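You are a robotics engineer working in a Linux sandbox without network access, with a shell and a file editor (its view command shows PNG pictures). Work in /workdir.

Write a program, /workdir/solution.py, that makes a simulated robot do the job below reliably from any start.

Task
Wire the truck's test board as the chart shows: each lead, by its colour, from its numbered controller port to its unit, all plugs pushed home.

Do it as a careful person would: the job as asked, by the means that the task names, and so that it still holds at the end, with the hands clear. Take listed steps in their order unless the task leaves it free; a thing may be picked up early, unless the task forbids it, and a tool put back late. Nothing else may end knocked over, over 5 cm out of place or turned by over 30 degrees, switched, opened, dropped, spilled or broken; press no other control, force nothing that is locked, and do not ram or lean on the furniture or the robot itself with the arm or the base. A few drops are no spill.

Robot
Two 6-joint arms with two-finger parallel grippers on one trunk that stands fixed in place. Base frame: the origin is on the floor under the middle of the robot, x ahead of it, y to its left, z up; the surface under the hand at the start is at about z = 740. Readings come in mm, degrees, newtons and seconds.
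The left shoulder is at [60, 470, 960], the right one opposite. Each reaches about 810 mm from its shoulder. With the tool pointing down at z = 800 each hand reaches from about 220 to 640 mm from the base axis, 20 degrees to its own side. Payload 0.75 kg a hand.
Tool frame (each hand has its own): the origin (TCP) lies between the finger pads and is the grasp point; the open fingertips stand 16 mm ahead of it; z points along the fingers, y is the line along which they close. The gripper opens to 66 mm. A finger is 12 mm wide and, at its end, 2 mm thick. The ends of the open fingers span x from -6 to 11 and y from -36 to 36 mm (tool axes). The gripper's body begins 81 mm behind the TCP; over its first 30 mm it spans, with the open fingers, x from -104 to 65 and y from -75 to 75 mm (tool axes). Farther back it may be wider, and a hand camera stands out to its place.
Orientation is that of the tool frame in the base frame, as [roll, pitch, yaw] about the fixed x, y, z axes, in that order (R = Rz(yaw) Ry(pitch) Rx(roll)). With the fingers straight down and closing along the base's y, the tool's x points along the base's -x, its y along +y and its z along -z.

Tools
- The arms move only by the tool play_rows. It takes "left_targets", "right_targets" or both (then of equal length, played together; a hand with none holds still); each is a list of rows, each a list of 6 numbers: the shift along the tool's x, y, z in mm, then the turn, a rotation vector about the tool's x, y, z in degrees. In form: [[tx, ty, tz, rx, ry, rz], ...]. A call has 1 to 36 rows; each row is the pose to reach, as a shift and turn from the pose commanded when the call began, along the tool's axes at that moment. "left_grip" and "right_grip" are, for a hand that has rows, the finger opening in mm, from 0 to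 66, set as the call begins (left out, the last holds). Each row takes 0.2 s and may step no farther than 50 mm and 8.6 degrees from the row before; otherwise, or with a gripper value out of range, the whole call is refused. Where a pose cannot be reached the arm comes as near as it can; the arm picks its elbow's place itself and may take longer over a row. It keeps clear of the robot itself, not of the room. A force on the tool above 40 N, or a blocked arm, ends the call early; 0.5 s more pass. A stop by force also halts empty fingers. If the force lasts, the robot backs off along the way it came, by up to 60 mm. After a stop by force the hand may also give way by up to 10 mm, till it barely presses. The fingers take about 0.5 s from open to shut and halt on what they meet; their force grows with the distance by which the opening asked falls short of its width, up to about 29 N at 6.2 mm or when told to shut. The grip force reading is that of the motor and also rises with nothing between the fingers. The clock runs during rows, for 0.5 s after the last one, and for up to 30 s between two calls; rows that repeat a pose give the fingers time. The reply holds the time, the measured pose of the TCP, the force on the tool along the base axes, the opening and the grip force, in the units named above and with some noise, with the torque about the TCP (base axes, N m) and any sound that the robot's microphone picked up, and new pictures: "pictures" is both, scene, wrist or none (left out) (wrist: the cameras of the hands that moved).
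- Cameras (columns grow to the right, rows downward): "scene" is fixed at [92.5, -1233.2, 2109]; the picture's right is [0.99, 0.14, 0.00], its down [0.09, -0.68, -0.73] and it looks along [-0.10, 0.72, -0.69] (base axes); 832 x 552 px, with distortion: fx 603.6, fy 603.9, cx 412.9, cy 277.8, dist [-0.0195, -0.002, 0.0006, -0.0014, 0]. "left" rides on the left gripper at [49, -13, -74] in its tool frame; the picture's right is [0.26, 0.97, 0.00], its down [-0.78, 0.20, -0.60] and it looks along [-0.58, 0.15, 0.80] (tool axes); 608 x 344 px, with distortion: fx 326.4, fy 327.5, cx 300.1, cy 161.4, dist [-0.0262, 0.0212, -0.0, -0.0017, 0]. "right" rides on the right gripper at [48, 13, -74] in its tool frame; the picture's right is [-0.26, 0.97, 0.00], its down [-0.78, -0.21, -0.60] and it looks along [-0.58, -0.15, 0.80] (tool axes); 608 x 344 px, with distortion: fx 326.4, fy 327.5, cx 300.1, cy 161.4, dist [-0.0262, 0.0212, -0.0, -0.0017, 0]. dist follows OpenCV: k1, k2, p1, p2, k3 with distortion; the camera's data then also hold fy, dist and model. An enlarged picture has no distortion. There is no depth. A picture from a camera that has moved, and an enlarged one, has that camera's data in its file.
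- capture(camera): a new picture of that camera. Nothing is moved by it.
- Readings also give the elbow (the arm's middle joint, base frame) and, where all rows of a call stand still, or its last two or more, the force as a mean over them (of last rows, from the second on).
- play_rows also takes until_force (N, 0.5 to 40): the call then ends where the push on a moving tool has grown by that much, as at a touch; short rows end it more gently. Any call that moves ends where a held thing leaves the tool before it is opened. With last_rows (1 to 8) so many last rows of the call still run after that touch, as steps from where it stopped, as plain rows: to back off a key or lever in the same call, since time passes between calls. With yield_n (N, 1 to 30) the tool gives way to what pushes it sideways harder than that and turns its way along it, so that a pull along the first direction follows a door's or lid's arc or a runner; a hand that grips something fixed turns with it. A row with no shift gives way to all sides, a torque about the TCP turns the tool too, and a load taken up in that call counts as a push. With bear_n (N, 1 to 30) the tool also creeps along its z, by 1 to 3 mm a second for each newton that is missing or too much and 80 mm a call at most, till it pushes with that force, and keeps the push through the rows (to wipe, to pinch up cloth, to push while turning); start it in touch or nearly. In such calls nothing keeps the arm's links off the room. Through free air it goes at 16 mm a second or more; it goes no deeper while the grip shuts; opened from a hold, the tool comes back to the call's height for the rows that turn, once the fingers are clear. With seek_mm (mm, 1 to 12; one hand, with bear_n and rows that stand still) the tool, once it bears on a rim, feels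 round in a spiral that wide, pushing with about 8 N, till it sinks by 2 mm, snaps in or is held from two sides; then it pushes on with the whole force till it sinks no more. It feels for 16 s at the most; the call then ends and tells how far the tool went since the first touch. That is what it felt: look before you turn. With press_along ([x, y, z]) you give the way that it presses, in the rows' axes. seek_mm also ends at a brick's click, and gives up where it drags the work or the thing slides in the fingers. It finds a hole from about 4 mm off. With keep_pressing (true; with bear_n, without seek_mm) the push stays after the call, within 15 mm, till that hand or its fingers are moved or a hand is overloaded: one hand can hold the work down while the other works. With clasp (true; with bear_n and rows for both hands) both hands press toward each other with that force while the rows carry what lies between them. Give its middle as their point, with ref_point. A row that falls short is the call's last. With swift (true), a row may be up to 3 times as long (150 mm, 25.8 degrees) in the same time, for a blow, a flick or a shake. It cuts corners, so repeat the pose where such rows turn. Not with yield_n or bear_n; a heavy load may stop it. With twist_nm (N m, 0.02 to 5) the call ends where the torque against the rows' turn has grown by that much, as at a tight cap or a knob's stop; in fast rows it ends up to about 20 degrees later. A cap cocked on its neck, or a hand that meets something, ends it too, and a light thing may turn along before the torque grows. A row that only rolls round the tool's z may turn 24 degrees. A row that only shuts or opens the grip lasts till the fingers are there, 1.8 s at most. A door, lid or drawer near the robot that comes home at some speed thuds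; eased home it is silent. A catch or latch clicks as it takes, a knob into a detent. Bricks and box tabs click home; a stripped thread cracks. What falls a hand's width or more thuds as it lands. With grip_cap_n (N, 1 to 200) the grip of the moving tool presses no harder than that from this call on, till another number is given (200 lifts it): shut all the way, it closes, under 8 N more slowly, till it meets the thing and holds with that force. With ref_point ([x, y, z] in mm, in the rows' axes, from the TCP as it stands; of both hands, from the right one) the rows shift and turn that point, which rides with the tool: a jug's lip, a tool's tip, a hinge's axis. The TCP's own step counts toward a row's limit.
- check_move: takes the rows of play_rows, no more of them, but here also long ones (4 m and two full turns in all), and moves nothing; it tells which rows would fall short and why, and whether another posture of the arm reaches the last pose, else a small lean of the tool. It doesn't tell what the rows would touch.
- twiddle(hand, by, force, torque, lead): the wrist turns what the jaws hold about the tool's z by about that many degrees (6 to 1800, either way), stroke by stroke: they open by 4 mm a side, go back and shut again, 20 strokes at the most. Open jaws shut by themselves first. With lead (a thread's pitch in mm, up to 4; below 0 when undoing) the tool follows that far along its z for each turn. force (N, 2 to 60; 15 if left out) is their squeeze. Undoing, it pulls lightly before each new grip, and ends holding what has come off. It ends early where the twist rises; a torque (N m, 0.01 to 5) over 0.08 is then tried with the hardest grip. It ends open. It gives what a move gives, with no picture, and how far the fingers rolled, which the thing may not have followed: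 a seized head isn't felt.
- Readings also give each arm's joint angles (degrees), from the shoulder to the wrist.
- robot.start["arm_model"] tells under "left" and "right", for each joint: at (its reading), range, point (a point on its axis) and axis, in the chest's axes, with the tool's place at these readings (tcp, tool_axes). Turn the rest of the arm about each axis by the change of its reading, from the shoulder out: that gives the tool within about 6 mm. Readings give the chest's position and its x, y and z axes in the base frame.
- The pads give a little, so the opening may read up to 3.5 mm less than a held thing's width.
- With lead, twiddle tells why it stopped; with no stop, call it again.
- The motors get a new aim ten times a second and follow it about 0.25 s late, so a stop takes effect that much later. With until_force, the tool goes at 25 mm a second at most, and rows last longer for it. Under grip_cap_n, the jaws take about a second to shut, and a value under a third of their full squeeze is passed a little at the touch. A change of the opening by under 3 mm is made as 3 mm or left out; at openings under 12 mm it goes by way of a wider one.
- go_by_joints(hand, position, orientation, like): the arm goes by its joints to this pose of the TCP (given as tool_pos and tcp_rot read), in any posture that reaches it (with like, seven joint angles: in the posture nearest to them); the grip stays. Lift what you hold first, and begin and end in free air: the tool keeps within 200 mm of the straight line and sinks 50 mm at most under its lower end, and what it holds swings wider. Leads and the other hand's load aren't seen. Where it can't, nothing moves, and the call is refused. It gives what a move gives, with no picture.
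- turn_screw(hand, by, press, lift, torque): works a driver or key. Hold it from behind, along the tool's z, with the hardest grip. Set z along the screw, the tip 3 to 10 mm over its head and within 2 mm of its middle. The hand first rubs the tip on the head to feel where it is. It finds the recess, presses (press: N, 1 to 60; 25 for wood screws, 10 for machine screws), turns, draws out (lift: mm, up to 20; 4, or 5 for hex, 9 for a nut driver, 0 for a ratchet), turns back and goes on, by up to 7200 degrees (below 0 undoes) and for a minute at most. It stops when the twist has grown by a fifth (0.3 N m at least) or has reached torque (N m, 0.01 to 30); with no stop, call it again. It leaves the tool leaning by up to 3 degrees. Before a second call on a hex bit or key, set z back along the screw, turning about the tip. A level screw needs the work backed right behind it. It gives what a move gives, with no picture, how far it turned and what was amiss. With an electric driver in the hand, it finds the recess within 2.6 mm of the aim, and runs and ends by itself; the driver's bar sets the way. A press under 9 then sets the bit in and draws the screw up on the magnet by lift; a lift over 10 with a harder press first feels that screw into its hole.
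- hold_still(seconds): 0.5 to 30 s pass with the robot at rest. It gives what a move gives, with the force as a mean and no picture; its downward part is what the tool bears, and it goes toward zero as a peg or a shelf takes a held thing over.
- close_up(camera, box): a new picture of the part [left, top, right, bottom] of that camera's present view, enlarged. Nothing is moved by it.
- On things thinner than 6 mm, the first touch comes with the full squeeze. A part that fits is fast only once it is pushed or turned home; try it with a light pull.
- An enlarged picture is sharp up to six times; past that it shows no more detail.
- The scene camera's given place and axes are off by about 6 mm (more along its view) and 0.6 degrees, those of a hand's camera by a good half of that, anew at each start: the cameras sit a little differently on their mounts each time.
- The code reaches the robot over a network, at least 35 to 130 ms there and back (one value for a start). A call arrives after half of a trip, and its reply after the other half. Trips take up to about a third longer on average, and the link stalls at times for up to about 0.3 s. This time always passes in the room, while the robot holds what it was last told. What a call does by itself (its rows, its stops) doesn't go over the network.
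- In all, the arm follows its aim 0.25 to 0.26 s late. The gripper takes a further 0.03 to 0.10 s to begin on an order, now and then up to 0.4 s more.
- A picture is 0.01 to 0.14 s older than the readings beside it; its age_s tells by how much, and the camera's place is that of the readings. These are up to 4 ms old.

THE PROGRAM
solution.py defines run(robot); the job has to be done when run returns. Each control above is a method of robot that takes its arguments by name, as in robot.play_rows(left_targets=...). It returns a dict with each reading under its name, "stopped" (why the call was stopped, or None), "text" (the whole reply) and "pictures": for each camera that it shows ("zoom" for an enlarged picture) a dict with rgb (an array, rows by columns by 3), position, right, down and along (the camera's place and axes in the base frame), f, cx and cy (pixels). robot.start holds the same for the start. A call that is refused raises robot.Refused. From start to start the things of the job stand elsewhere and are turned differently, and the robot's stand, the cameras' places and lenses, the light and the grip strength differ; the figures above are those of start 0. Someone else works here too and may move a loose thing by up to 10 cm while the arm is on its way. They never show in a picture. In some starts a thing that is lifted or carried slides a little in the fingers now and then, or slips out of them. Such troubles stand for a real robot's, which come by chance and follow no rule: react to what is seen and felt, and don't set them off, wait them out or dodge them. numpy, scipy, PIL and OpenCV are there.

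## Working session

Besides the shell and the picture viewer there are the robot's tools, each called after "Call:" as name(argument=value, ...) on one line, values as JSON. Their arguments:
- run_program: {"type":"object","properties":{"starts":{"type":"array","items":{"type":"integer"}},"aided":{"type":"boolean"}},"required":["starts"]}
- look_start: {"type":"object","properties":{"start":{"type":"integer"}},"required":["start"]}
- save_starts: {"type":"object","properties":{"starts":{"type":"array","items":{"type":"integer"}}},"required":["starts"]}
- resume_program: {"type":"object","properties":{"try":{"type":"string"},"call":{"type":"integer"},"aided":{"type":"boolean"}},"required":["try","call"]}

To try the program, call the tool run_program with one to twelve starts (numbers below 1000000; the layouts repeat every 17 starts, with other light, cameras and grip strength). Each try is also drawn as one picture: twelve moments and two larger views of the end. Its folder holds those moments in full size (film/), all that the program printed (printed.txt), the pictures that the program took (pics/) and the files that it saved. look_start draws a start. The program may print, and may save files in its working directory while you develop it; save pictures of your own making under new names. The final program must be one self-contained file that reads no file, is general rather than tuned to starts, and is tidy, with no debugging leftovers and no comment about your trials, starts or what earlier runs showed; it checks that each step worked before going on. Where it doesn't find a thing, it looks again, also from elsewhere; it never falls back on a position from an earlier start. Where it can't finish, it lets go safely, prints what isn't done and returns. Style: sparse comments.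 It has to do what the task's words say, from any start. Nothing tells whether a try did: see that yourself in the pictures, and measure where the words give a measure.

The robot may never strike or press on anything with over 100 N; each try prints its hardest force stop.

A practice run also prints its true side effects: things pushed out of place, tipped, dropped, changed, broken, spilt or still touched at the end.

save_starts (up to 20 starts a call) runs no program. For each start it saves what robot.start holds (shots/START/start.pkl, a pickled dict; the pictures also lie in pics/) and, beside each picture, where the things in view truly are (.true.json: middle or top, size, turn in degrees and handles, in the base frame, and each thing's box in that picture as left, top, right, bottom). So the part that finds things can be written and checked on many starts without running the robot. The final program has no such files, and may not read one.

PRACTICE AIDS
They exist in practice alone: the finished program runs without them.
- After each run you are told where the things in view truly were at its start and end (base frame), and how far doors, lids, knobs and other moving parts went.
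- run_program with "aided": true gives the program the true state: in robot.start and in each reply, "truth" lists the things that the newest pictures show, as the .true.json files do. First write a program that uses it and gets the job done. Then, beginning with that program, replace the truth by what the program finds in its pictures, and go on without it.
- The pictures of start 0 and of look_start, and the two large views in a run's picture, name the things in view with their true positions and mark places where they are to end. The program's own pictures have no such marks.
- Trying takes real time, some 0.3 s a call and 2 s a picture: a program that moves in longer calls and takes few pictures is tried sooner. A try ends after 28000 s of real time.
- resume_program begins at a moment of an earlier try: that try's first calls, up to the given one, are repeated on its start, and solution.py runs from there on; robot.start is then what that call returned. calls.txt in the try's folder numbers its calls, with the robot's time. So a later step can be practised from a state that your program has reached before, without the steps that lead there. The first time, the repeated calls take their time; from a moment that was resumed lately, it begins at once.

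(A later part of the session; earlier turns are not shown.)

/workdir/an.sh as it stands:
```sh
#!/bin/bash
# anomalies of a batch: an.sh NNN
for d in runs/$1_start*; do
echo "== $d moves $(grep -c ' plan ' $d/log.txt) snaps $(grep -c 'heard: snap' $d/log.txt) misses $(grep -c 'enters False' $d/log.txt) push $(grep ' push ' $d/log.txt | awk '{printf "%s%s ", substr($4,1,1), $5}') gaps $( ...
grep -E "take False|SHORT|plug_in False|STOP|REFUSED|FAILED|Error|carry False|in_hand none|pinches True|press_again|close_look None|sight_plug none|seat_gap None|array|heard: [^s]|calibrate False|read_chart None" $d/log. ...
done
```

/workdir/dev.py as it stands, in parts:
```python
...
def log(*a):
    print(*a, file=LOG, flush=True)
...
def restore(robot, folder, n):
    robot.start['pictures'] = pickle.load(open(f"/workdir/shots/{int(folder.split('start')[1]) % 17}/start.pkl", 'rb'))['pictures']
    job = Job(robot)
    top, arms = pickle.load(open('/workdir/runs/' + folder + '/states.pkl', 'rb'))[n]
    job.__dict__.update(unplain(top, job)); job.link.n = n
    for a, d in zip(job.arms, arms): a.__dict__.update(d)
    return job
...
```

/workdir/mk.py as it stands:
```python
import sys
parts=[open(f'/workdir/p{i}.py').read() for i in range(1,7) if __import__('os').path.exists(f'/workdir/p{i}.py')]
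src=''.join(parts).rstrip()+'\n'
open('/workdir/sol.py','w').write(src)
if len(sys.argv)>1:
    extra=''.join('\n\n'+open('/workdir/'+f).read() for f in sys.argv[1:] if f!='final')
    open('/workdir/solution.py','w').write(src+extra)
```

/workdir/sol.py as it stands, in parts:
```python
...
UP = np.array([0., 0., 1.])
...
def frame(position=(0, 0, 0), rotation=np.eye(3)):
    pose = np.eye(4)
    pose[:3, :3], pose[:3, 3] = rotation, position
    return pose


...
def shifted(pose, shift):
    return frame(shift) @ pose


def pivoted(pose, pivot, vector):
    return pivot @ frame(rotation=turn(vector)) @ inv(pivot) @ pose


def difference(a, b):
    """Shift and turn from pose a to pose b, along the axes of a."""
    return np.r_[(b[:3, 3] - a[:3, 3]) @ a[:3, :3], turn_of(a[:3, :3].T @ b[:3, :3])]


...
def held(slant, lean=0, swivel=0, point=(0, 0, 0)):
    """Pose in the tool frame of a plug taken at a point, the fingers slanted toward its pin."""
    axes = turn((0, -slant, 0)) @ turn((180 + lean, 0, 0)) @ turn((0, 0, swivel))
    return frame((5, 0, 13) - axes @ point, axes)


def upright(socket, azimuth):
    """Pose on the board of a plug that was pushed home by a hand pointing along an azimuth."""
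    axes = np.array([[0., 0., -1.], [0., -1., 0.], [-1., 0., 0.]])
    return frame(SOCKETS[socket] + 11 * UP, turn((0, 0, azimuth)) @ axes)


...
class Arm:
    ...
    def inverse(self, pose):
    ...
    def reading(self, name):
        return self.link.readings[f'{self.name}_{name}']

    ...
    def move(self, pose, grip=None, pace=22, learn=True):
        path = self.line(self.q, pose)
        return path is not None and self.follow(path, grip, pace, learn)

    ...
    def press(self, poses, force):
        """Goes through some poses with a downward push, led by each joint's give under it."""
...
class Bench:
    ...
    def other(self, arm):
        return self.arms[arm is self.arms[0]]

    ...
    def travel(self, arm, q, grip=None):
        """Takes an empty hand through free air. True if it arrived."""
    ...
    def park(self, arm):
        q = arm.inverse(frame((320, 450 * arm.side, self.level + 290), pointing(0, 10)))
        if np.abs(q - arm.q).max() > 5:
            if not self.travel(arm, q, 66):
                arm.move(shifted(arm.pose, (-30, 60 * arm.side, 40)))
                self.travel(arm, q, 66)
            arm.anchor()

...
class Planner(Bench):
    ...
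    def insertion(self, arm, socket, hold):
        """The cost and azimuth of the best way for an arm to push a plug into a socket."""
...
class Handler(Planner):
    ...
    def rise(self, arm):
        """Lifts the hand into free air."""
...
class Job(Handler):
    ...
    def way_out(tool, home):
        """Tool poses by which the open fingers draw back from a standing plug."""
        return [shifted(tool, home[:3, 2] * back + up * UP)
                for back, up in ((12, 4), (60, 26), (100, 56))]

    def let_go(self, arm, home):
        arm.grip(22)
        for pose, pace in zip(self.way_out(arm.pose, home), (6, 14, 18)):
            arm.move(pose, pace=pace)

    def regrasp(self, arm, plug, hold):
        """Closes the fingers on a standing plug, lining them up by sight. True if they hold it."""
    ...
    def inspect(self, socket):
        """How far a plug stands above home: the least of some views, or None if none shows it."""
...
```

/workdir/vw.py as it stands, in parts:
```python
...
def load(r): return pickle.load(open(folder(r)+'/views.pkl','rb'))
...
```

```bash
cd /workdir && ./an.sh 036
```

```text
== runs/036_start105 moves 11 snaps 8 misses 1 push T21 T21 T21 T21 T21 T21 T21 T21  gaps -0.3 0.7 -0.1 1.6 0.8 0.0 0.1 0.0 -0.1 
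[54 v24] read_chart None
[62 v26] read_chart None
[66 v27] read_chart None
[358 v98] plan -15.6 r yellow(378,-121,746 -130 s0.88) (14, 0, 0, (0, 0, 0)) ->(array([302., -24.]), -150); 80
[485 v123] plan -12.5 l blue(409,264,746 131 s0.88) (14, 0, 0, (0, 0, 0)) ->(array([283., -17.]), -160); 33
[501 v126] plan -14.0 r blue(321,32,746 -144 s0.84) (-14, 0, 0, (0, 0, 0)) ->(array([330., -99.]), -140); 114
[586 v142] press_again 3 1.6004476589044998
== runs/036_start107 moves 10 snaps 8 misses 0 push T21 T21 T21 T21 T21 T21 T21 T21  gaps 0.3 0.1 0.9 -0.2 0.5 -0.0 -0.3 0.8 
[222 v68] plan -15.0 l red(397,127,744 122 s0.83) (0, 0, 0, (0, 0, 0)) ->(array([287., -19.]), 160); 115
[315 v92] pinches True
== runs/036_start68 moves 8 snaps 8 misses 0 push T21 T21 T21 T21 T21 T21 T21 T21  gaps 0.4 0.0 0.3 -0.3 0.6 0.4 0.7 0.1 
== runs/036_start69 moves 9 snaps 8 misses 0 push T21 T21 T21 T21 T21 T21 T21 T21  gaps 0.7 -0.0 0.2 -0.0 0.6 0.3 0.3 -0.3 
[233 v69] take False
== runs/036_start70 moves 10 snaps 8 misses 0 push T21 T21 T21 T21 T21 T21 T21 T21  gaps 0.1 0.1 0.2 0.1 -0.1 0.2 0.2 -0.2 
[194 v63] take False
[358 v107] plan -15.5 l orange(347,200,745 158 s0.82) (0, 0, 0, (0, 0, 0)) ->(array([306., 219.]), 130); 45
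== runs/036_start74 moves 23 snaps 8 misses 1 push T21 T21 T21 T21 T21 T21 T21 T21  gaps 0.2 0.1 -0.0 -0.1 0.1 0.2 -0.3 -0.0 
[282 v80] take False
[297 v84] take False
[312 v88] take False
[525 v144] take False
[564 v154] take False
[628 v172] sight_plug none 0.84/119 0.76/19
== runs/036_start75 moves 8 snaps 8 misses 1 push T21 T21 T21 T21 T21 T21 T21 T21  gaps -0.1 0.3 -0.1 0.1 0.0 -0.0 0.2 0.3 
== runs/036_start76 moves 10 snaps 8 misses 0 push T21 T21 T21 T21 T21 T21 T22 T21  gaps 0.4 0.5 0.4 0.1 0.0 0.3 -0.4 -0.1 1.0 0.0 
[54 v24] read_chart None
[62 v26] read_chart None
[66 v27] read_chart None
[387 v103] plan 29.1 l yellow(238,164,746 94 s0.90) (14, -25, 0, (0, 0, 0)) ->(array([264., 206.]), 90); 74
[406 v107] plan 29.1 l yellow(260,210,746 89 s0.88) (14, -25, 0, (0, 0, 0)) ->(array([318., 210.]), 80); 42
[548 v136] press_again blue 0.9771641744717954
== runs/036_start77 moves 8 snaps 8 misses 0 push T21 T21 T21 T21 T21 T21 T21 T21  gaps 0.3 0.4 0.4 0.2 0.0 0.4 -0.1 0.4 
[58 v25] read_chart None
[62 v26] read_chart None
[66 v27] read_chart None
== runs/036_start78 moves 9 snaps 8 misses 2 push T21 T21 T21 T21 T21 T21 T21 T21  gaps 0.4 -0.4 0.6 -0.0 0.2 0.6 0.1 -0.2 
[224 v68] plan -4.6 l blue(474,155,745 45 s0.70) (14, 0, 0, (0, 0, 0)) ->(array([294.,  -8.]), -170); 176
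== runs/036_start79 moves 9 snaps 8 misses 0 push T21 T21 T21 T21 T21 T21 T21 T21  gaps -0.1 0.1 0.3 -0.1 0.0 0.3 0.3 0.5 
[238 v70] take False
== runs/036_start88 moves 10 snaps 8 misses 2 push T21 T21 T21 T21 T21 T21 T21 T21  gaps -0.5 0.5 -0.2 0.3 0.2 0.0 0.2 0.2 
[54 v24] read_chart None
[62 v26] read_chart None
[66 v27] read_chart None
[346 v98] plan -15.6 r yellow(380,-120,746 -133 s0.85) (14, 0, 0, (0, 0, 0)) ->(array([302., -24.]), -150); 81
[481 v122] plan -13.2 l blue(429,187,746 100 s0.73) (14, 0, 0, (0, 0, 0)) ->(array([283., -17.]), -160); 26
```

```bash
cd /workdir && grep -E "plan|enters|push|seat_gap|inspect|heard|press |touch_down|sight_plug" runs/036_start105/log.txt | cut -c1-170 | tail -62
```

```text
[409 v107] press 14 err [ 0.02 -0.28 -3.81] F [3.15, -1.21, 16.84] 10.8
[410 v107] press 21 err [0.01 0.19 0.42] F [1.37, 0.24, 25.46] 10.8
[411 v107] press 1 err [-0.   0.   0.2] F [-3.5, 3.29, 11.31] 10.8
[411 v107] push True 21
[416 v108] seat_gap 0.1 0.63/114 0.79/84 0.76/82 0.81/84 0.58/62 
[431 v112] plan 21.5 r blue(388,-239,746 -101 s0.90) (28,) ->2; 7
[448 v117] sight_plug d [-5.8 -2.1 -0.3] -5.3 tip [-7.2 -3.6 11.3] 0.45/65 0.89/33 
[450 v117] press 4 err [-1.05 -1.88 -6.61] F [0.35, -0.31, 7.95] 10.8
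[451 v117] press 4 err [-1.12 -0.66  1.83] F [-3.69, -5.16, 10.96] 10.8
[451 v117] touch_down 2.5
[452 v118] sight_plug d [-2.1  4.5 -0.1] -2.2 tip [-12.7   3.3  -0.1] 0.65/96 0.80/43 
[460 v118] press 3.5 err [-0.19 -0.85 -1.25] F [4.89, 4.98, 5.89] 10.8
[461 v118] press 7 err [ 0.3  -0.09 -0.38] F [3.59, 2.99, 9.86] 10.8
[461 v118] enters True [-1.6 -0.1 -4.9]
[462 v118] press 10 err [ 0.02  0.14 -1.03] F [6.36, 4.86, 11.31] 10.8
  call 463 heard: snap
[463 v118] press 14 err [-0.47 -0.43 -1.17] F [10.22, 9.75, 15.13] 10.8
[464 v118] press 21 err [-0.19 -0.37  0.8 ] F [0.66, -2.98, 25.21] 10.8
[465 v118] press 1 err [-0.32  0.84 -0.47] F [-3.54, -6.08, 9.45] 10.8
[465 v118] push True 21
[470 v119] seat_gap -0.2 0.68/180 0.93/102 0.93/101 0.93/102 0.55/58 
[485 v123] plan -12.5 l blue(409,264,746 131 s0.88) (14, 0, 0, (0, 0, 0)) ->(array([283., -17.]), -160); 33
[501 v126] plan -14.0 r blue(321,32,746 -144 s0.84) (-14, 0, 0, (0, 0, 0)) ->(array([330., -99.]), -140); 114
[519 v129] plan -21.7 r blue(344,-64,746 -115 s0.86) (17,) ->purple; 2
[535 v134] sight_plug d [-7.8  1.  -1.7] -3.7 tip [-6.8  1.8 12.5] 0.73/125 0.88/38 
[537 v134] press 4 err [-2.08 -1.01 -3.27] F [2.53, 1.64, 5.89] 10.8
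[538 v134] press 4 err [-2.13 -0.77  1.89] F [-2.27, -2.58, 12.65] 10.8
[538 v134] touch_down 1.3
[539 v135] sight_plug d [-1.4  1.5 -0. ] -0.2 tip [-12.7   0.6  -0.1] 0.73/114 0.76/34 
[546 v135] press 3.5 err [-0.21 -0.31 -0.5 ] F [3.88, 0.48, 6.14] 10.8
[547 v135] press 7 err [ 0.03 -0.15 -0.78] F [6.17, 1.87, 9.5] 10.8
[547 v135] enters True [ 0.7  0.1 -4.2]
[548 v135] press 10 err [ 0.11 -0.12  0.01] F [7.48, 2.6, 11.75] 10.8
  call 549 heard: snap
[549 v135] press 14 err [-1.77 -0.28 -3.53] F [7.32, 0.95, 14.85] 10.8
[550 v135] press 21 err [-1.84 -0.43  0.97] F [5.77, 0.19, 24.36] 10.8
[551 v135] press 1 err [-0.4   0.61 -0.3 ] F [4.08, 1.56, 6.26] 10.8
[551 v135] push True 21
[556 v136] seat_gap -0.4 0.84/138 0.85/92 0.85/91 0.84/89 0.39/41 
[561 v137] seat_gap -0.3 0.84/239 0.90/97 0.87/90 0.86/91 0.44/45 
[561 v137] inspect purple -0.25535263530787233
[563 v138] seat_gap 0.7 0.73/210 0.63/68 0.64/68 0.45/48 0.33/35 
[563 v138] inspect red 0.6956593942425116
[565 v139] seat_gap -0.1 0.74/180 0.92/89 0.91/89 0.63/57 0.41/34 
[565 v139] inspect 4 -0.0796136015457023
[567 v140] seat_gap 1.7 0.69/161 0.94/72 0.91/73 0.92/72 0.57/39 
[569 v141] seat_gap 1.6 0.77/163 0.91/79 0.92/80 0.93/81 0.89/80 
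[569 v141] inspect 3 1.6004476589044998
[579 v142] press 12 err [-0.29 -0.21  0.61] F [4.47, -5.55, 14.61] 10.8
[580 v142] press 21 err [0.1  0.19 0.01] F [-0.73, -1.19, 24.8] 10.8
[581 v142] press 1 err [ 0.1  -0.09  0.39] F [-6.3, 3.86, 10.35] 10.8
[590 v143] seat_gap 1.2 0.74/173 0.96/86 0.97/87 0.97/85 0.47/36 
[592 v144] seat_gap 0.8 0.69/147 0.85/71 0.85/72 0.87/73 0.65/56 
[592 v144] inspect 3 0.8351879160057933
[596 v145] seat_gap 0.0 0.71/196 0.91/75 0.90/74 0.92/77 0.57/54 
[596 v145] inspect 2 0.02922353902033592
[598 v146] seat_gap 0.1 0.73/191 0.87/91 0.86/89 0.86/89 0.29/30 
[598 v146] inspect 1 0.13404721923802754
[600 v147] seat_gap 0.0 0.79/201 0.90/97 0.93/100 0.82/84 0.33/36 
[600 v147] inspect green 0.017742064567414673
[602 v148] seat_gap -0.1 0.84/184 0.88/95 0.87/89 0.87/90 0.42/44 
[602 v148] inspect blue -0.13607727334931496
```

```bash
cd /workdir && grep -E "plan|enters|push|seat_gap|inspect|heard|press |regrasp" runs/036_start105/log.txt | cut -c1-130 | sed -n 1,58p; sed -n '/^\[569/,/^\[592/p' runs/036_start105/log.txt | cut -c1-140; python vw.py 036_start105 2 800 140 141 143 144
```

```text
[90 v38] plan 7.6 l red(453,-84,746 -77 s0.92) (34,) ->4; 50
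[111 v43] press 4 err [-1.75 -0.26 -7.57] F [2.1, -2.51, 3.69] 10.8
[112 v43] press 4 err [-0.83 -0.47  1.64] F [-5.33, 4.91, 10.47] 10.8
[122 v44] press 3.5 err [ 0.1  -0.1   1.01] F [-2.23, 2.24, 7.0] 10.8
[123 v44] press 7 err [ 0.01 -0.21  0.82] F [-3.61, 1.4, 13.56] 10.8
[123 v44] enters False [ 1.9 -0.  -0. ]
[132 v45] press 3.5 err [-0.29  0.29 -0.67] F [2.81, -2.48, 3.81] 10.8
[133 v45] press 7 err [ 0.11 -0.2   0.01] F [3.86, -4.02, 8.0] 10.8
[133 v45] enters True [-1.2 -0.9 -2.7]
[134 v45] press 10 err [-0.08 -0.31 -0.88] F [2.28, -2.81, 11.62] 10.8
  call 135 heard: snap
[135 v45] press 14 err [-0.69 -0.41 -3.9 ] F [1.72, -3.73, 17.67] 10.8
[136 v45] press 21 err [-0.67 -0.12  0.73] F [-1.64, 0.28, 26.53] 10.8
[137 v45] press 1 err [-0.11  0.1   0.29] F [-1.65, 0.85, 5.89] 10.8
[137 v45] push True 21
[142 v46] seat_gap -0.5 0.91/244 0.87/95 0.88/96 0.89/95 0.89/99 
[150 v48] plan -22.9 l red(379,222,746 137 s0.91) (22,) ->red; 30
[169 v53] press 4 err [-3.08  0.25 -2.78] F [-0.8, 0.17, 7.91] 10.8
[170 v53] press 4 err [-2.8  -0.27  1.82] F [-4.21, 3.42, 11.63] 10.8
[178 v54] press 3.5 err [-0.51  0.58 -0.39] F [3.72, -3.27, 5.73] 10.8
[179 v54] press 7 err [-0.1 -0.3  0.1] F [3.77, -2.96, 9.64] 10.8
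[179 v54] enters True [-0.8  0.2 -3.9]
[180 v54] press 10 err [-0.31  0.28  0.31] F [5.24, -5.64, 11.53] 10.8
  call 181 heard: snap
[181 v54] press 14 err [-0.8   0.37 -3.9 ] F [6.79, -6.13, 13.91] 10.8
[182 v54] press 21 err [-0.92  0.47  0.81] F [5.52, -4.9, 23.09] 10.8
[183 v54] press 1 err [-0.   -0.01  0.2 ] F [1.83, -1.05, 6.01] 10.8
[183 v54] push True 21
[188 v55] seat_gap 0.5 0.81/223 0.70/74 0.70/74 0.70/74 0.59/63 
[209 v65] plan 8.2 l orange(332,320,746 94 s0.92) (28,) ->blue; 35
[229 v70] press 4 err [-2.76  1.16 -4.8 ] F [-0.48, 1.3, 3.91] 10.8
[230 v70] press 4 err [-2.36  0.83  1.72] F [-5.35, 2.46, 12.04] 10.8
[240 v71] press 3.5 err [-0.4   0.19 -0.69] F [1.52, 0.3, 5.72] 10.8
[241 v71] press 7 err [ 0.21 -0.01 -0.59] F [4.35, -0.38, 8.65] 10.8
[241 v71] enters True [-0.2 -0.  -3.5]
[242 v71] press 10 err [-0.2  -0.21  0.2 ] F [4.69, -0.12, 12.45] 10.8
  call 243 heard: snap
[243 v71] press 14 err [ 0.02 -0.22 -4.1 ] F [6.84, -2.88, 13.28] 10.8
[244 v71] press 21 err [-0.08 -0.04  0.81] F [6.36, -0.77, 22.45] 10.8
[245 v71] press 1 err [-0.  -0.   0.2] F [1.33, 1.23, 9.67] 10.8
[245 v71] push True 21
[250 v72] seat_gap 0.4 0.68/63 0.78/83 0.76/82 0.72/77 0.44/47 
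[255 v73] plan -24.9 l orange(376,32,746 -126 s0.85) (28,) ->3; 110
[273 v78] press 4 err [-1.39  1.52 -3.08] F [-0.15, 0.9, 6.52] 10.8
[274 v78] press 4 err [-0.99  1.22  1.91] F [-6.0, 6.91, 12.29] 10.8
[283 v79] press 3.5 err [-0.3  -0.21  0.31] F [-3.99, 3.05, 10.9] 10.8
[284 v79] press 7 err [-0.88 -0.54 -1.98] F [3.17, -3.03, 9.26] 10.8
[284 v79] enters True [-1.4 -0.9 -4.6]
[285 v79] press 10 err [-0.5   0.28 -0.08] F [6.15, -5.38, 12.03] 10.8
  call 286 heard: snap
[286 v79] press 14 err [-1.59  0.17 -2.6 ] F [0.66, -1.2, 20.6] 10.8
[287 v79] press 21 err [-1.6   0.44  0.72] F [-2.72, 3.02, 27.69] 10.8
[288 v79] press 1 err [-0.2  0.   0.2] F [-4.65, 2.4, 9.8] 10.8
[288 v79] push True 21
[293 v80] seat_gap 0.5 0.82/225 0.88/91 0.88/91 0.88/91 0.65/71 
[314 v90] plan 14.6 l yellow(300,137,746 99 s0.92) (28,) ->1; 15
[334 v95] press 4 err [-2.33  1.15 -5.7 ] F [0.58, 1.09, 5.42] 10.8
[335 v95] press 4 err [-1.83  0.73  1.83] F [-5.73, 4.75, 11.85] 10.8
[569 v141] seat_gap 1.6 0.77/163 0.91/79 0.92/80 0.93/81 0.89/80 
[569 v141] inspect 3 1.6004476589044998
[573 v141] move True l [430.  59. 856.] err [ 0.4 -3.5 -0.4]
[574 v141] move True l [469.  52. 826.] err [ 2.  -0.9  2. ]
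[576 v142] move True l [521.  44. 802.] err [0.3 0.9 0.4]
[577 v142] move True l [533.  41. 798.] err [-0.9  1.1 -0.4]
[578 v142] grip 0 10.8 33.2
[578 v142] regrasp True left 10.8 0.78/74 0.73/69 0.85/82
[579 v142] press 12 err [-0.29 -0.21  0.61] F [4.47, -5.55, 14.61] 10.8
[580 v142] press 21 err [0.1  0.19 0.01] F [-0.73, -1.19, 24.8] 10.8
[581 v142] press 1 err [ 0.1  -0.09  0.39] F [-6.3, 3.86, 10.35] 10.8
[582 v142] grip 22 21.7 0.1
[583 v142] move True l [520.  43. 801.] err [-1.5  0.2 -0.7]
[584 v142] move True l [473.  53. 823.] err [ 0.1  2.  -1.3]
[585 v142] move True l [434.  60. 853.] err [-0.9 -0.4 -1. ]
[586 v142] move True l [433.  60. 930.] err [-0.6  1.  -1.4]
[586 v142] press_again 3 1.6004476589044998
[590 v143] seat_gap 1.2 0.74/173 0.96/86 0.97/87 0.97/85 0.47/36 
[592 v144] seat_gap 0.8 0.69/147 0.85/71 0.85/72 0.87/73 0.65/56 
```

View /workdir/v/a.png

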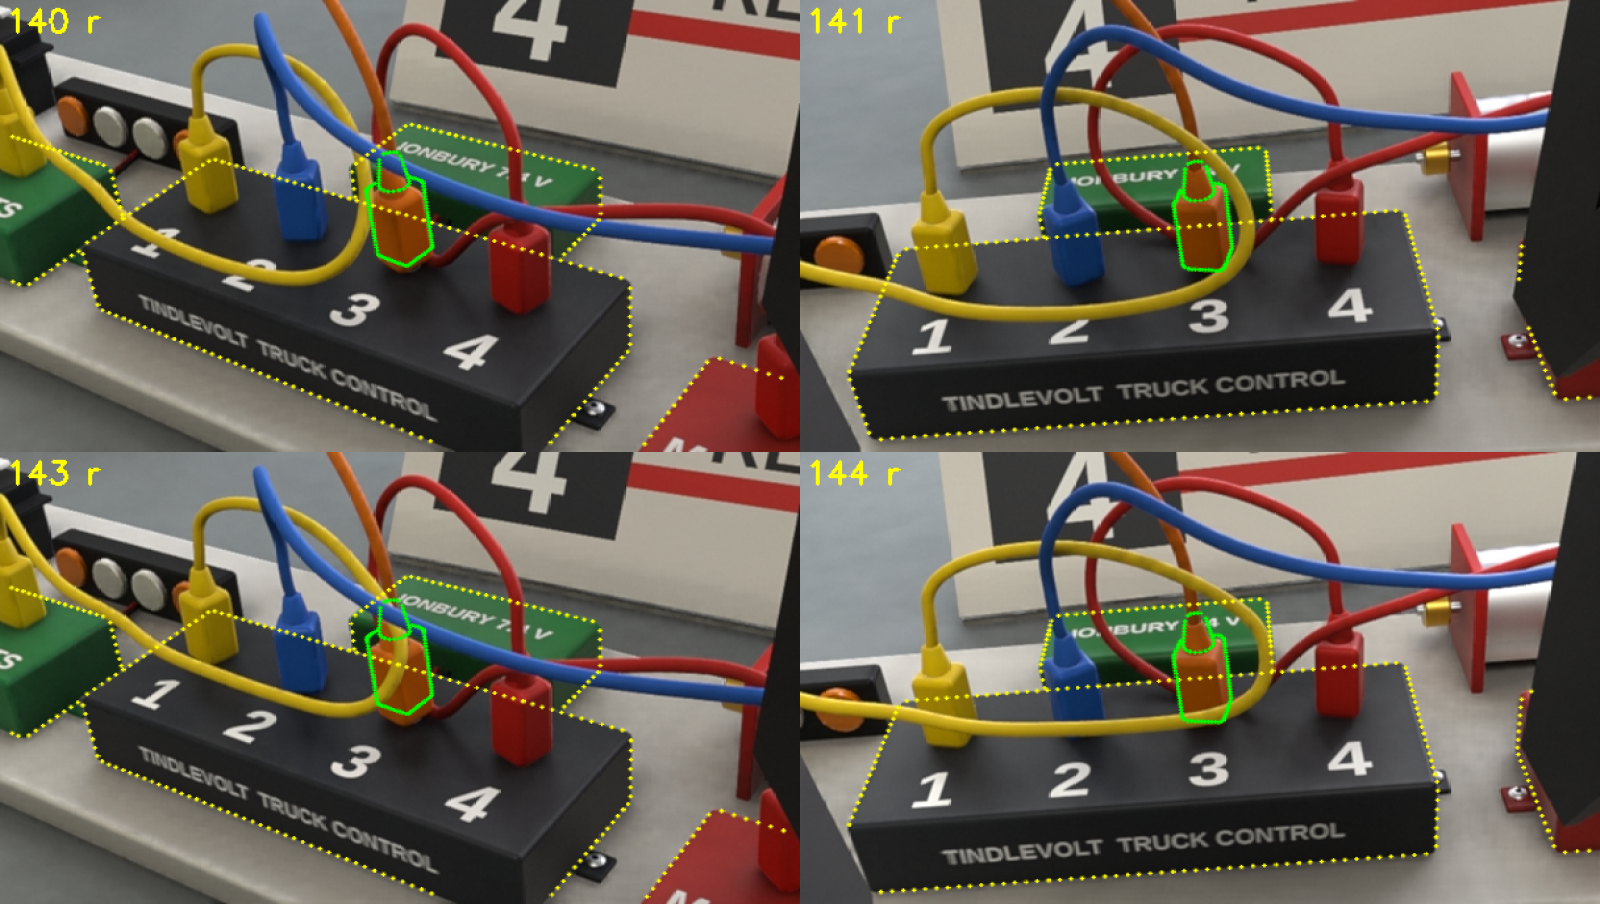

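```bash
cd /workdir && python vw.py 036_start105 2 800 78 79 80 142; python - <<'E'
import pickle,cv2,numpy as np
V=pickle.load(open('runs/036_start105/views.pkl','rb'))
ims=[]
for k,(x,y) in ((80,(304,172)),(140,(304,172)),(143,(304,172)),(144,(304,172))):
    im=cv2.imdecode(V[k]['rgb'],1)
    h,w=im.shape[:2]
    ims.append(cv2.resize(im[h//2-60:h//2+80,w//2-70:w//2+70],None,fx=3,fy=3,interpolation=cv2.INTER_CUBIC))
cv2.imwrite('v/b.png',np.hstack(ims)[...,::-1])
E
```

```text
(no output)
```

View /workdir/v/a.png

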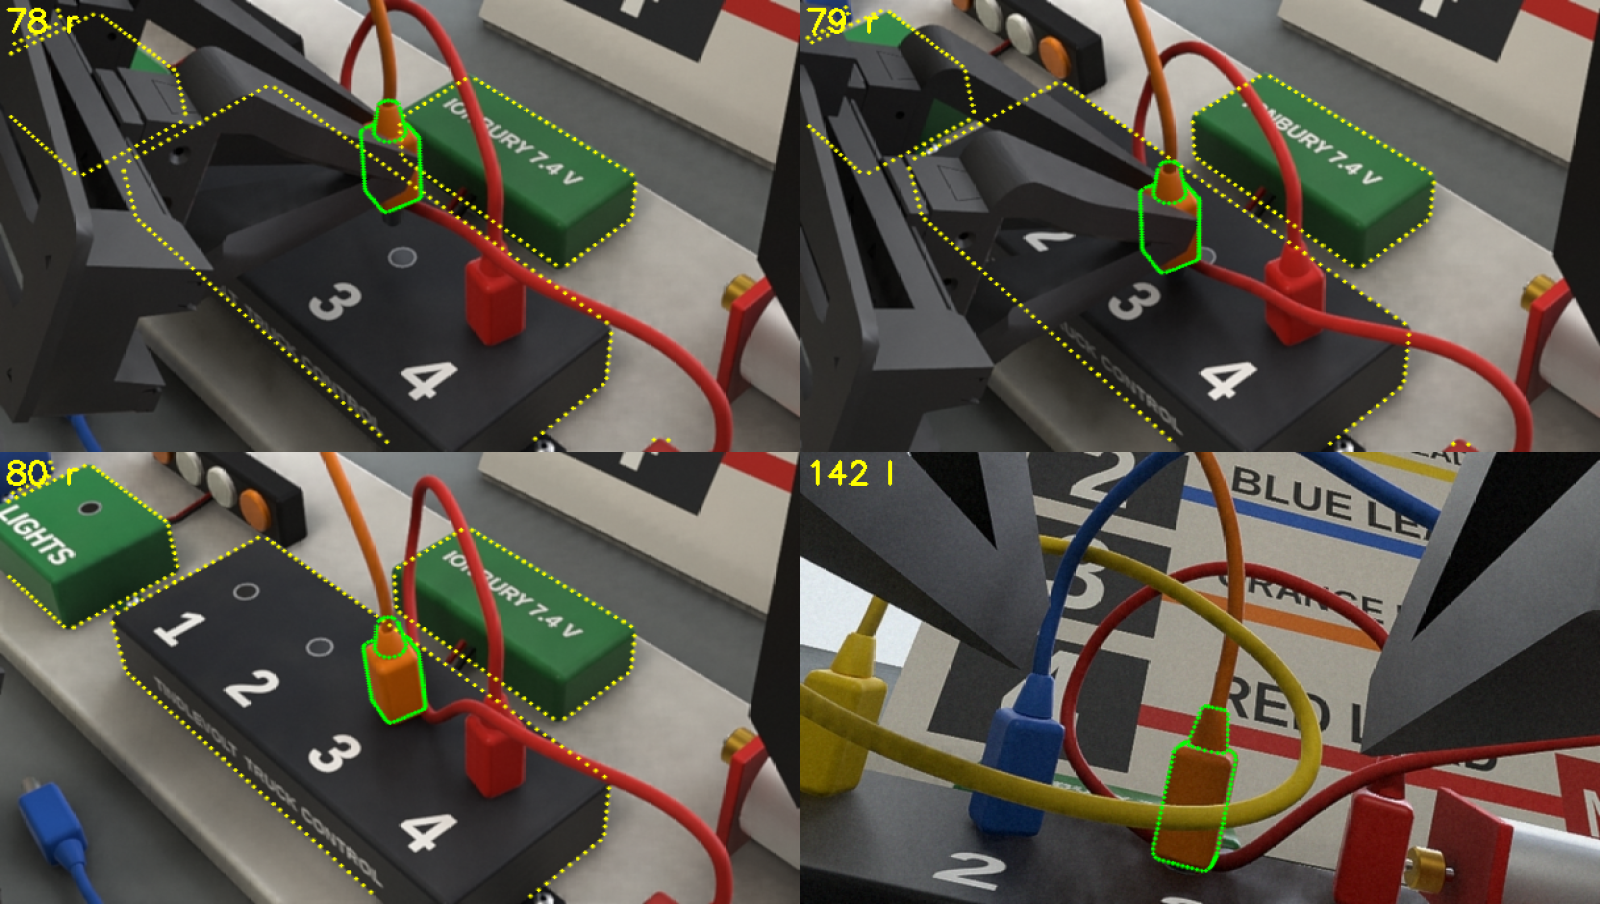

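View /workdir/v/b.png

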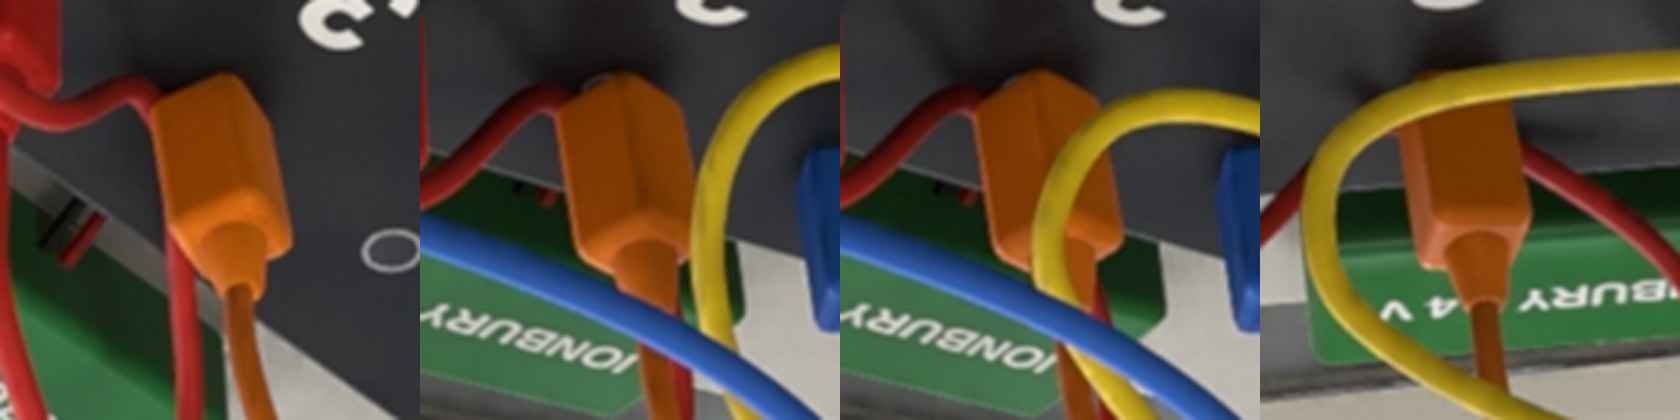

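```bash
cd /workdir && sed -n 1,166p p1.py
```

```text
"""Wires the truck's test board as its chart shows.

One hand takes a plug off the table and stands it over its socket, the other hand's camera
lines it up, and the plug is pushed home. Units: mm, degrees, newtons.
"""
import copy
import itertools
from collections import namedtuple

import cv2
import numpy as np
from numpy.linalg import inv, norm

# ---------------------------------------------------------------- geometry

UP = np.array([0., 0., 1.])


def turn(vector):
    return cv2.Rodrigues(np.radians(np.asarray(vector, float)))[0]


def turn_of(rotation):
    return np.degrees(cv2.Rodrigues(np.ascontiguousarray(rotation))[0].ravel())


def frame(position=(0, 0, 0), rotation=np.eye(3)):
    pose = np.eye(4)
    pose[:3, :3], pose[:3, 3] = rotation, position
    return pose


def flat(x, y, z, yaw):
    return frame((x, y, z), turn((0, 0, yaw)))


def nudge(x):
    return frame(x[:3], turn(x[3:]))


def shifted(pose, shift):
    return frame(shift) @ pose


def pivoted(pose, pivot, vector):
    return pivot @ frame(rotation=turn(vector)) @ inv(pivot) @ pose


def difference(a, b):
    """Shift and turn from pose a to pose b, along the axes of a."""
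    return np.r_[(b[:3, 3] - a[:3, 3]) @ a[:3, :3], turn_of(a[:3, :3].T @ b[:3, :3])]


def place(pose, points):
    return np.asarray(points) @ pose[:3, :3].T + pose[:3, 3]


def heading(vector):
    return np.degrees(np.arctan2(vector[1], vector[0]))


def levelled(pose):
    return flat(*pose[:3, 3], heading(pose[:, 0]))


def wrap(angle):
    return (angle + 180) % 360 - 180


def pointing(azimuth, tilt):
    """Tool axes with the fingers tilted from straight down toward an azimuth."""
    return turn((0, 0, azimuth)) @ turn((0, -tilt, 0)) @ np.diag([-1., 1., -1.])


def estimate(residuals, sigma, start=None, rounds=5, outlier=1.):
    """Robust least squares with a zero-mean prior. Gives the estimate and its covariance."""
    prior = 1 / np.square(sigma, dtype=float)
    x = np.zeros(len(prior)) if start is None else start
    for _ in range(rounds):
        r = residuals(x)
        slope = np.column_stack([(residuals(x + d) - r) / .02 for d in np.eye(len(x)) * .02])
        weighted = slope.T / (1 + (r / outlier) ** 2)
        covariance = inv(weighted @ slope + np.diag(prior))
        x = x - covariance @ (weighted @ r + prior * x)
    return x, covariance


# ---------------------------------------------------------------- shapes of the things

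Solid = namedtuple('Solid', 'points colour')


def block(low, high, bevel=0.):
    middle, half = np.add(low, high) / 2, np.subtract(high, low) / 2
    return np.array([middle + np.array(sign) * (half - bevel + bevel * axis)
                     for sign in itertools.product((-1, 1), repeat=3) for axis in np.eye(3)])


def bounds(points, margin=0):
    return points.min(0) - margin, points.max(0) + margin


def box_distance(points, boxes):
    """Distance of each point from the nearest of some boxes, given as pairs of corners."""
    low, high = np.transpose(boxes, (1, 0, 2))
    beyond = np.maximum(low - points[:, None], points[:, None] - high)
    return (norm(np.maximum(beyond, 0), axis=2) + np.minimum(beyond.max(2), 0)).min(1)


def lathe(*rings):
    angles = np.radians(np.arange(0, 360, 20))
    return np.array([(x, r * np.cos(a), r * np.sin(a)) for x, r in rings for a in angles])


LEAD_COLOURS = ('red', 'orange', 'yellow', 'blue')
HUES = {'red': (-18, 12, .5), 'orange': (14, 39, .63), 'yellow': (42, 68, .48),
        'green': (100, 170, .3), 'blue': (200, 238, .45), 'purple': (245, 300, .28)}

# Board frame: x away from the robot, y to its left, z up from the table.
UNITS = {'blue': 215, 'green': 130, 'red': -130, 'purple': -215}
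SOCKETS = {**{port: np.array([-20, 90 - 36 * port, 36.1]) for port in (1, 2, 3, 4)},
           **{colour: np.array([-30, y, 34.1]) for colour, y in UNITS.items()}}
BOARD = [Solid(block((-56.5, -74.7, 12.3), (1.7, 74.7, 36.1), 1), 'dark'),
         Solid(block((23.8, -36.6, 12.3), (56.7, 36.6, 30.4), 1), 'green'),
         Solid(block((16.6, -237.2, 12.3), (60.4, -192.7, 35.1), 1), 'dark'),
         *(Solid(block((-59.4, y - 25.4, 12.3), (-15.1, y + 25.4, 34.1), 1), colour)
           for colour, y in UNITS.items())]
PLATE = ((-75, -260, 0), (75, 260, 12.3))
SUPPORTS = [bounds(solid.points) for solid in BOARD] + [PLATE]
RING_RADIUS = 3.7
BACK_ROW = ((8, -250, 0), (70, 250, 60))
CHART_ROOM = ((150, -600, 0), (500, 600, 280))

# Plug frame: origin in the middle of the body, x along the pin, which is 10 mm long.
BODY = block((-11, -5.85, -5.85), (11, 5.85, 5.85), 1.1)
BOOT = lathe((-11, 4.1), (-19, 2.7))
LEAD_LENGTH = 375


def plug_shape(colour):
    return [Solid(BODY, colour), Solid(BOOT, colour)]


def held(slant, lean=0, swivel=0, point=(0, 0, 0)):
    """Pose in the tool frame of a plug taken at a point, the fingers slanted toward its pin."""
    axes = turn((0, -slant, 0)) @ turn((180 + lean, 0, 0)) @ turn((0, 0, swivel))
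    return frame((5, 0, 13) - axes @ point, axes)


def upright(socket, azimuth):
    """Pose on the board of a plug that was pushed home by a hand pointing along an azimuth."""
    axes = np.array([[0., 0., -1.], [0., -1., 0.], [-1., 0., 0.]])
    return frame(SOCKETS[socket] + 11 * UP, turn((0, 0, azimuth)) @ axes)


# A finger's cross-sections in the tool frame: z, x from and to, y from and to beyond the gap.
FINGER = np.array([(16, -.7, 9.2, 0, 1.8), (-22.4, -14.15, 17, 3.65, 18.4), (-54, -25, 33, 6, 24)])
PALM = block((-32, -60, -130), (45, 60, -54))


def finger(side, gap, levels=FINGER[:, 0]):
    sections = [[np.interp(-z, -FINGER[:, 0], column) for column in FINGER.T] for z in levels]
    return np.array([(x, side * (gap / 2 + y), z) for z, x0, x1, y0, y1 in sections
                     for x in (x0, (x0 + x1) / 2, x1) for y in (y0, y1)])
```

```bash
cd /workdir && cat > e8.py <<'E'
def twisting_press(self, socket, gap, twists, lift):
    plug, hold = self.seated.pop(socket), held(28)
    ways = {arm: self.insertion(arm, socket, hold) for arm in self.arms}
    self.seated[socket] = plug
    arm = min(ways, key=ways.get)
    cost, azimuth = ways[arm]
    pose = shifted(self.board @ upright(socket, azimuth), gap * UP)
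    above = shifted(self.way_out(pose @ inv(hold), pose)[-1], 90 * UP)
    self.park(self.other(arm))
    self.travel(arm, arm.inverse(above), 44)
    if self.regrasp(arm, plug._replace(pose=pose), hold):
        start = arm.pose
        axis = frame((start @ hold)[:3, 3])
        for twist in twists:
            arm.move(shifted(pivoted(start, axis, (0, 0, twist)), lift * UP), pace=6, learn=False)
            log('twist', twist, arm.reading('ft_force'), arm.reading('moment'), arm.gap, difference(start, arm.pose))
        for force in (12, 21, 1):
            arm.press([shifted(arm.pose, -UP * (force > 1))], force)
    self.let_go(arm, pose)
    self.rise(arm)

def _run(robot):
    job = restore(robot, '036_start105', 569)
    twisting_press(job, 3, 1.6, (-25, 25, 0), 0)
    print(job.inspect(3))
    for arm in job.arms: job.park(arm)
E
python mk.py dev.py dev2.py e8.py
```

```text
(no output)
```

Call:
resume_program(try="036_start105", call=569, aided=true)

```text
start 105: the program ran to its end; ended at 1118 s after 26 calls; force stops 0; side effects: none; picture: runs/037_start105/film.png
truly, at the start (base frame, mm): orange lead middle [343.0, 144.0, 743.0]; orange plug middle [333.0, 316.0, 746.0], turned -77.0 degrees; orange plug middle [352.0, -29.0, 746.0], turned -106.0 degrees; yellow lead middle [325.0, -37.0, 743.0]; yellow plug middle [299.0, 134.0, 746.0], turned -72.0 degrees; yellow plug middle [349.0, -208.0, 746.0], turned -101.0 degrees; red lead middle [408.0, 74.0, 743.0]; red plug middle [371.0, 241.0, 746.0], turned -38.0 degrees; red plug middle [450.0, -93.0, 746.0], turned -80.0 degrees; blue lead middle [419.0, -77.0, 743.0]; blue plug middle [452.0, 92.0, 746.0], turned -83.0 degrees; blue plug middle [384.0, -246.0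, 746.0], turned -111.0 degrees; test board middle [555.0, 52.0, 768.0], turned -89.0 degrees; printed battery cover middle [430.0, 360.0, 749.0], turned -85.0 degrees; spares box right front ear middle [375.0, 437.0, 741.0], turned to -0.0 degrees (shut 90.0, open 0.0); spares box right side middle [464.0, 437.0, 741.0], turned to -0.0 degrees (shut 90.0, open 0.0)
truly, at the end (base frame, mm): orange lead middle [538.0, 144.0, 850.0]; orange plug middle [524.0, 266.0, 784.0], turned 10.0 degrees; orange plug middle [536.0, 34.0, 786.0], turned 77.0 degrees; yellow lead middle [520.0, 85.0, 806.0]; yellow plug middle [536.0, 105.0, 786.0], turned -12.0 degrees; yellow plug middle [525.0, 181.0, 785.0], turned 89.0 degrees; red lead middle [545.0, 7.0, 810.0]; red plug middle [528.0, -78.0, 785.0], turned 53.0 degrees; red plug middle [537.0, -3.0, 787.0], turned 166.0 degrees; blue lead middle [512.0, -36.0, 835.0]; blue plug middle [529.0, -164.0, 784.0], turned 94.0 degrees; blue plug middle [536.0, 69.0, 787.0], turned -150.0 degrees; spares box right front ear middle [375.0, 437.0, 741.0], turned to -0.0 degrees (shut 90.0, open 0.0); spares box inner wall middle [316.0, 550.0, 741.0], turned to -0.0 degrees (shut 90.0, open 0.0); spares box wall top middle [345.0, 550.0, 741.0], turned to -0.0 degrees (shut 90.0, open 0.0); spares box front wall middle [375.0, 550.0, 741.0], turned to -0.0 degrees (shut 90.0, open 0.0)
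truly, parts that move: spares box right front ear turns from 90 (shut) to 0 (open) degrees: -0 at the start, -0 to -0 on the way, -0 at the end; spares box right side turns from 90 (shut) to 0 (open) degrees: -0 at the start, -0 to -0 on the way, -0 at the end; spares box right back ear turns from 90 (shut) to 0 (open) degrees: 0 at the start, 0 to 0 on the way, 0 at the end; spares box inner wall turns from 90 (shut) to 0 (open) degrees: -0 at the start, -0 to -0 on the way, -0 at the end; spares box wall top turns from 90 (shut) to 0 (open) degrees: -0 at the start, -0 to -0 on the way, -0 at the end; spares box front wall turns from 90 (shut) to 0 (open) degrees: -0 at the start, -0 to -0 on the way, -0 at the end
-0.09707568491455731
8 seated 1077s cpu 2s
```

```bash
cd /workdir && cut -c1-200 runs/037_start105/log.txt; python vw.py 037_start105 2 800 0 1
```

```text
[573 v-1] move True l [430.  59. 856.] err [ 0.  -3.3 -0.4]
[574 v-1] move True l [469.  52. 826.] err [ 0.7  1.4 -0.6]
[576 v0] move True l [521.  44. 802.] err [ 0.4  1.  -0.5]
[577 v0] move True l [533.  41. 798.] err [-2.6  0.2 -1.2]
[578 v0] grip 0 10.8 31.0
[578 v0] regrasp True left 10.8 0.89/81 0.78/75 0.86/82
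[579 v0] move True l [533.  45. 797.] err [ 0.5 -0.7  0.8]
twist -25 [6.8, -7.1, -3.5] [-0.07, -0.04, 0.02] 10.8 [-1.37  3.22  0.9  21.94  0.05 11.76]
[580 v0] move True l [531.  37. 797.] err [-0.5  0.1  0.1]
twist 25 [-4.3, 7.7, 4.1] [-0.05, 0.02, -0.17] 10.8 [ -0.24  -3.81   0.22 -21.96  -0.01 -11.88]
[581 v0] move True l [531.  41. 797.] err [ 0.4 -0.1  0.4]
twist 0 [1.2, -3.7, -2.8] [0.02, 0.03, 0.2] 10.8 [-0.53 -0.01  0.17 -0.09  0.2  -0.44]
[582 v0] press 12 err [0.11 0.28 0.03] F [4.81, -6.14, 13.29] 10.8
[583 v0] press 21 err [-0.38 -0.13 -0.67] F [10.39, -10.62, 21.49] 10.8
[584 v0] press 1 err [ 0.   -0.2   0.09] F [-0.07, -0.72, 5.19] 10.8
[585 v0] grip 22 21.7 0.1
[586 v0] move True l [520.  43. 799.] err [-0.8  0.8 -2.4]
[587 v0] move True l [473.  52. 821.] err [-0.1 -0.6 -1.8]
[588 v0] move True l [433.  60. 851.] err [-1.2 -0.  -1.3]
[589 v0] move True l [432.  60. 930.] err [-0.6 -0.8  0.3]
[593 v1] seat_gap -0.1 0.71/165 0.88/66 0.88/67 0.61/44 0.49/37 true [536.0, 34.0, 786.0] tilt 2
[593 v1] inspect 3 -0.09707568491455731
```

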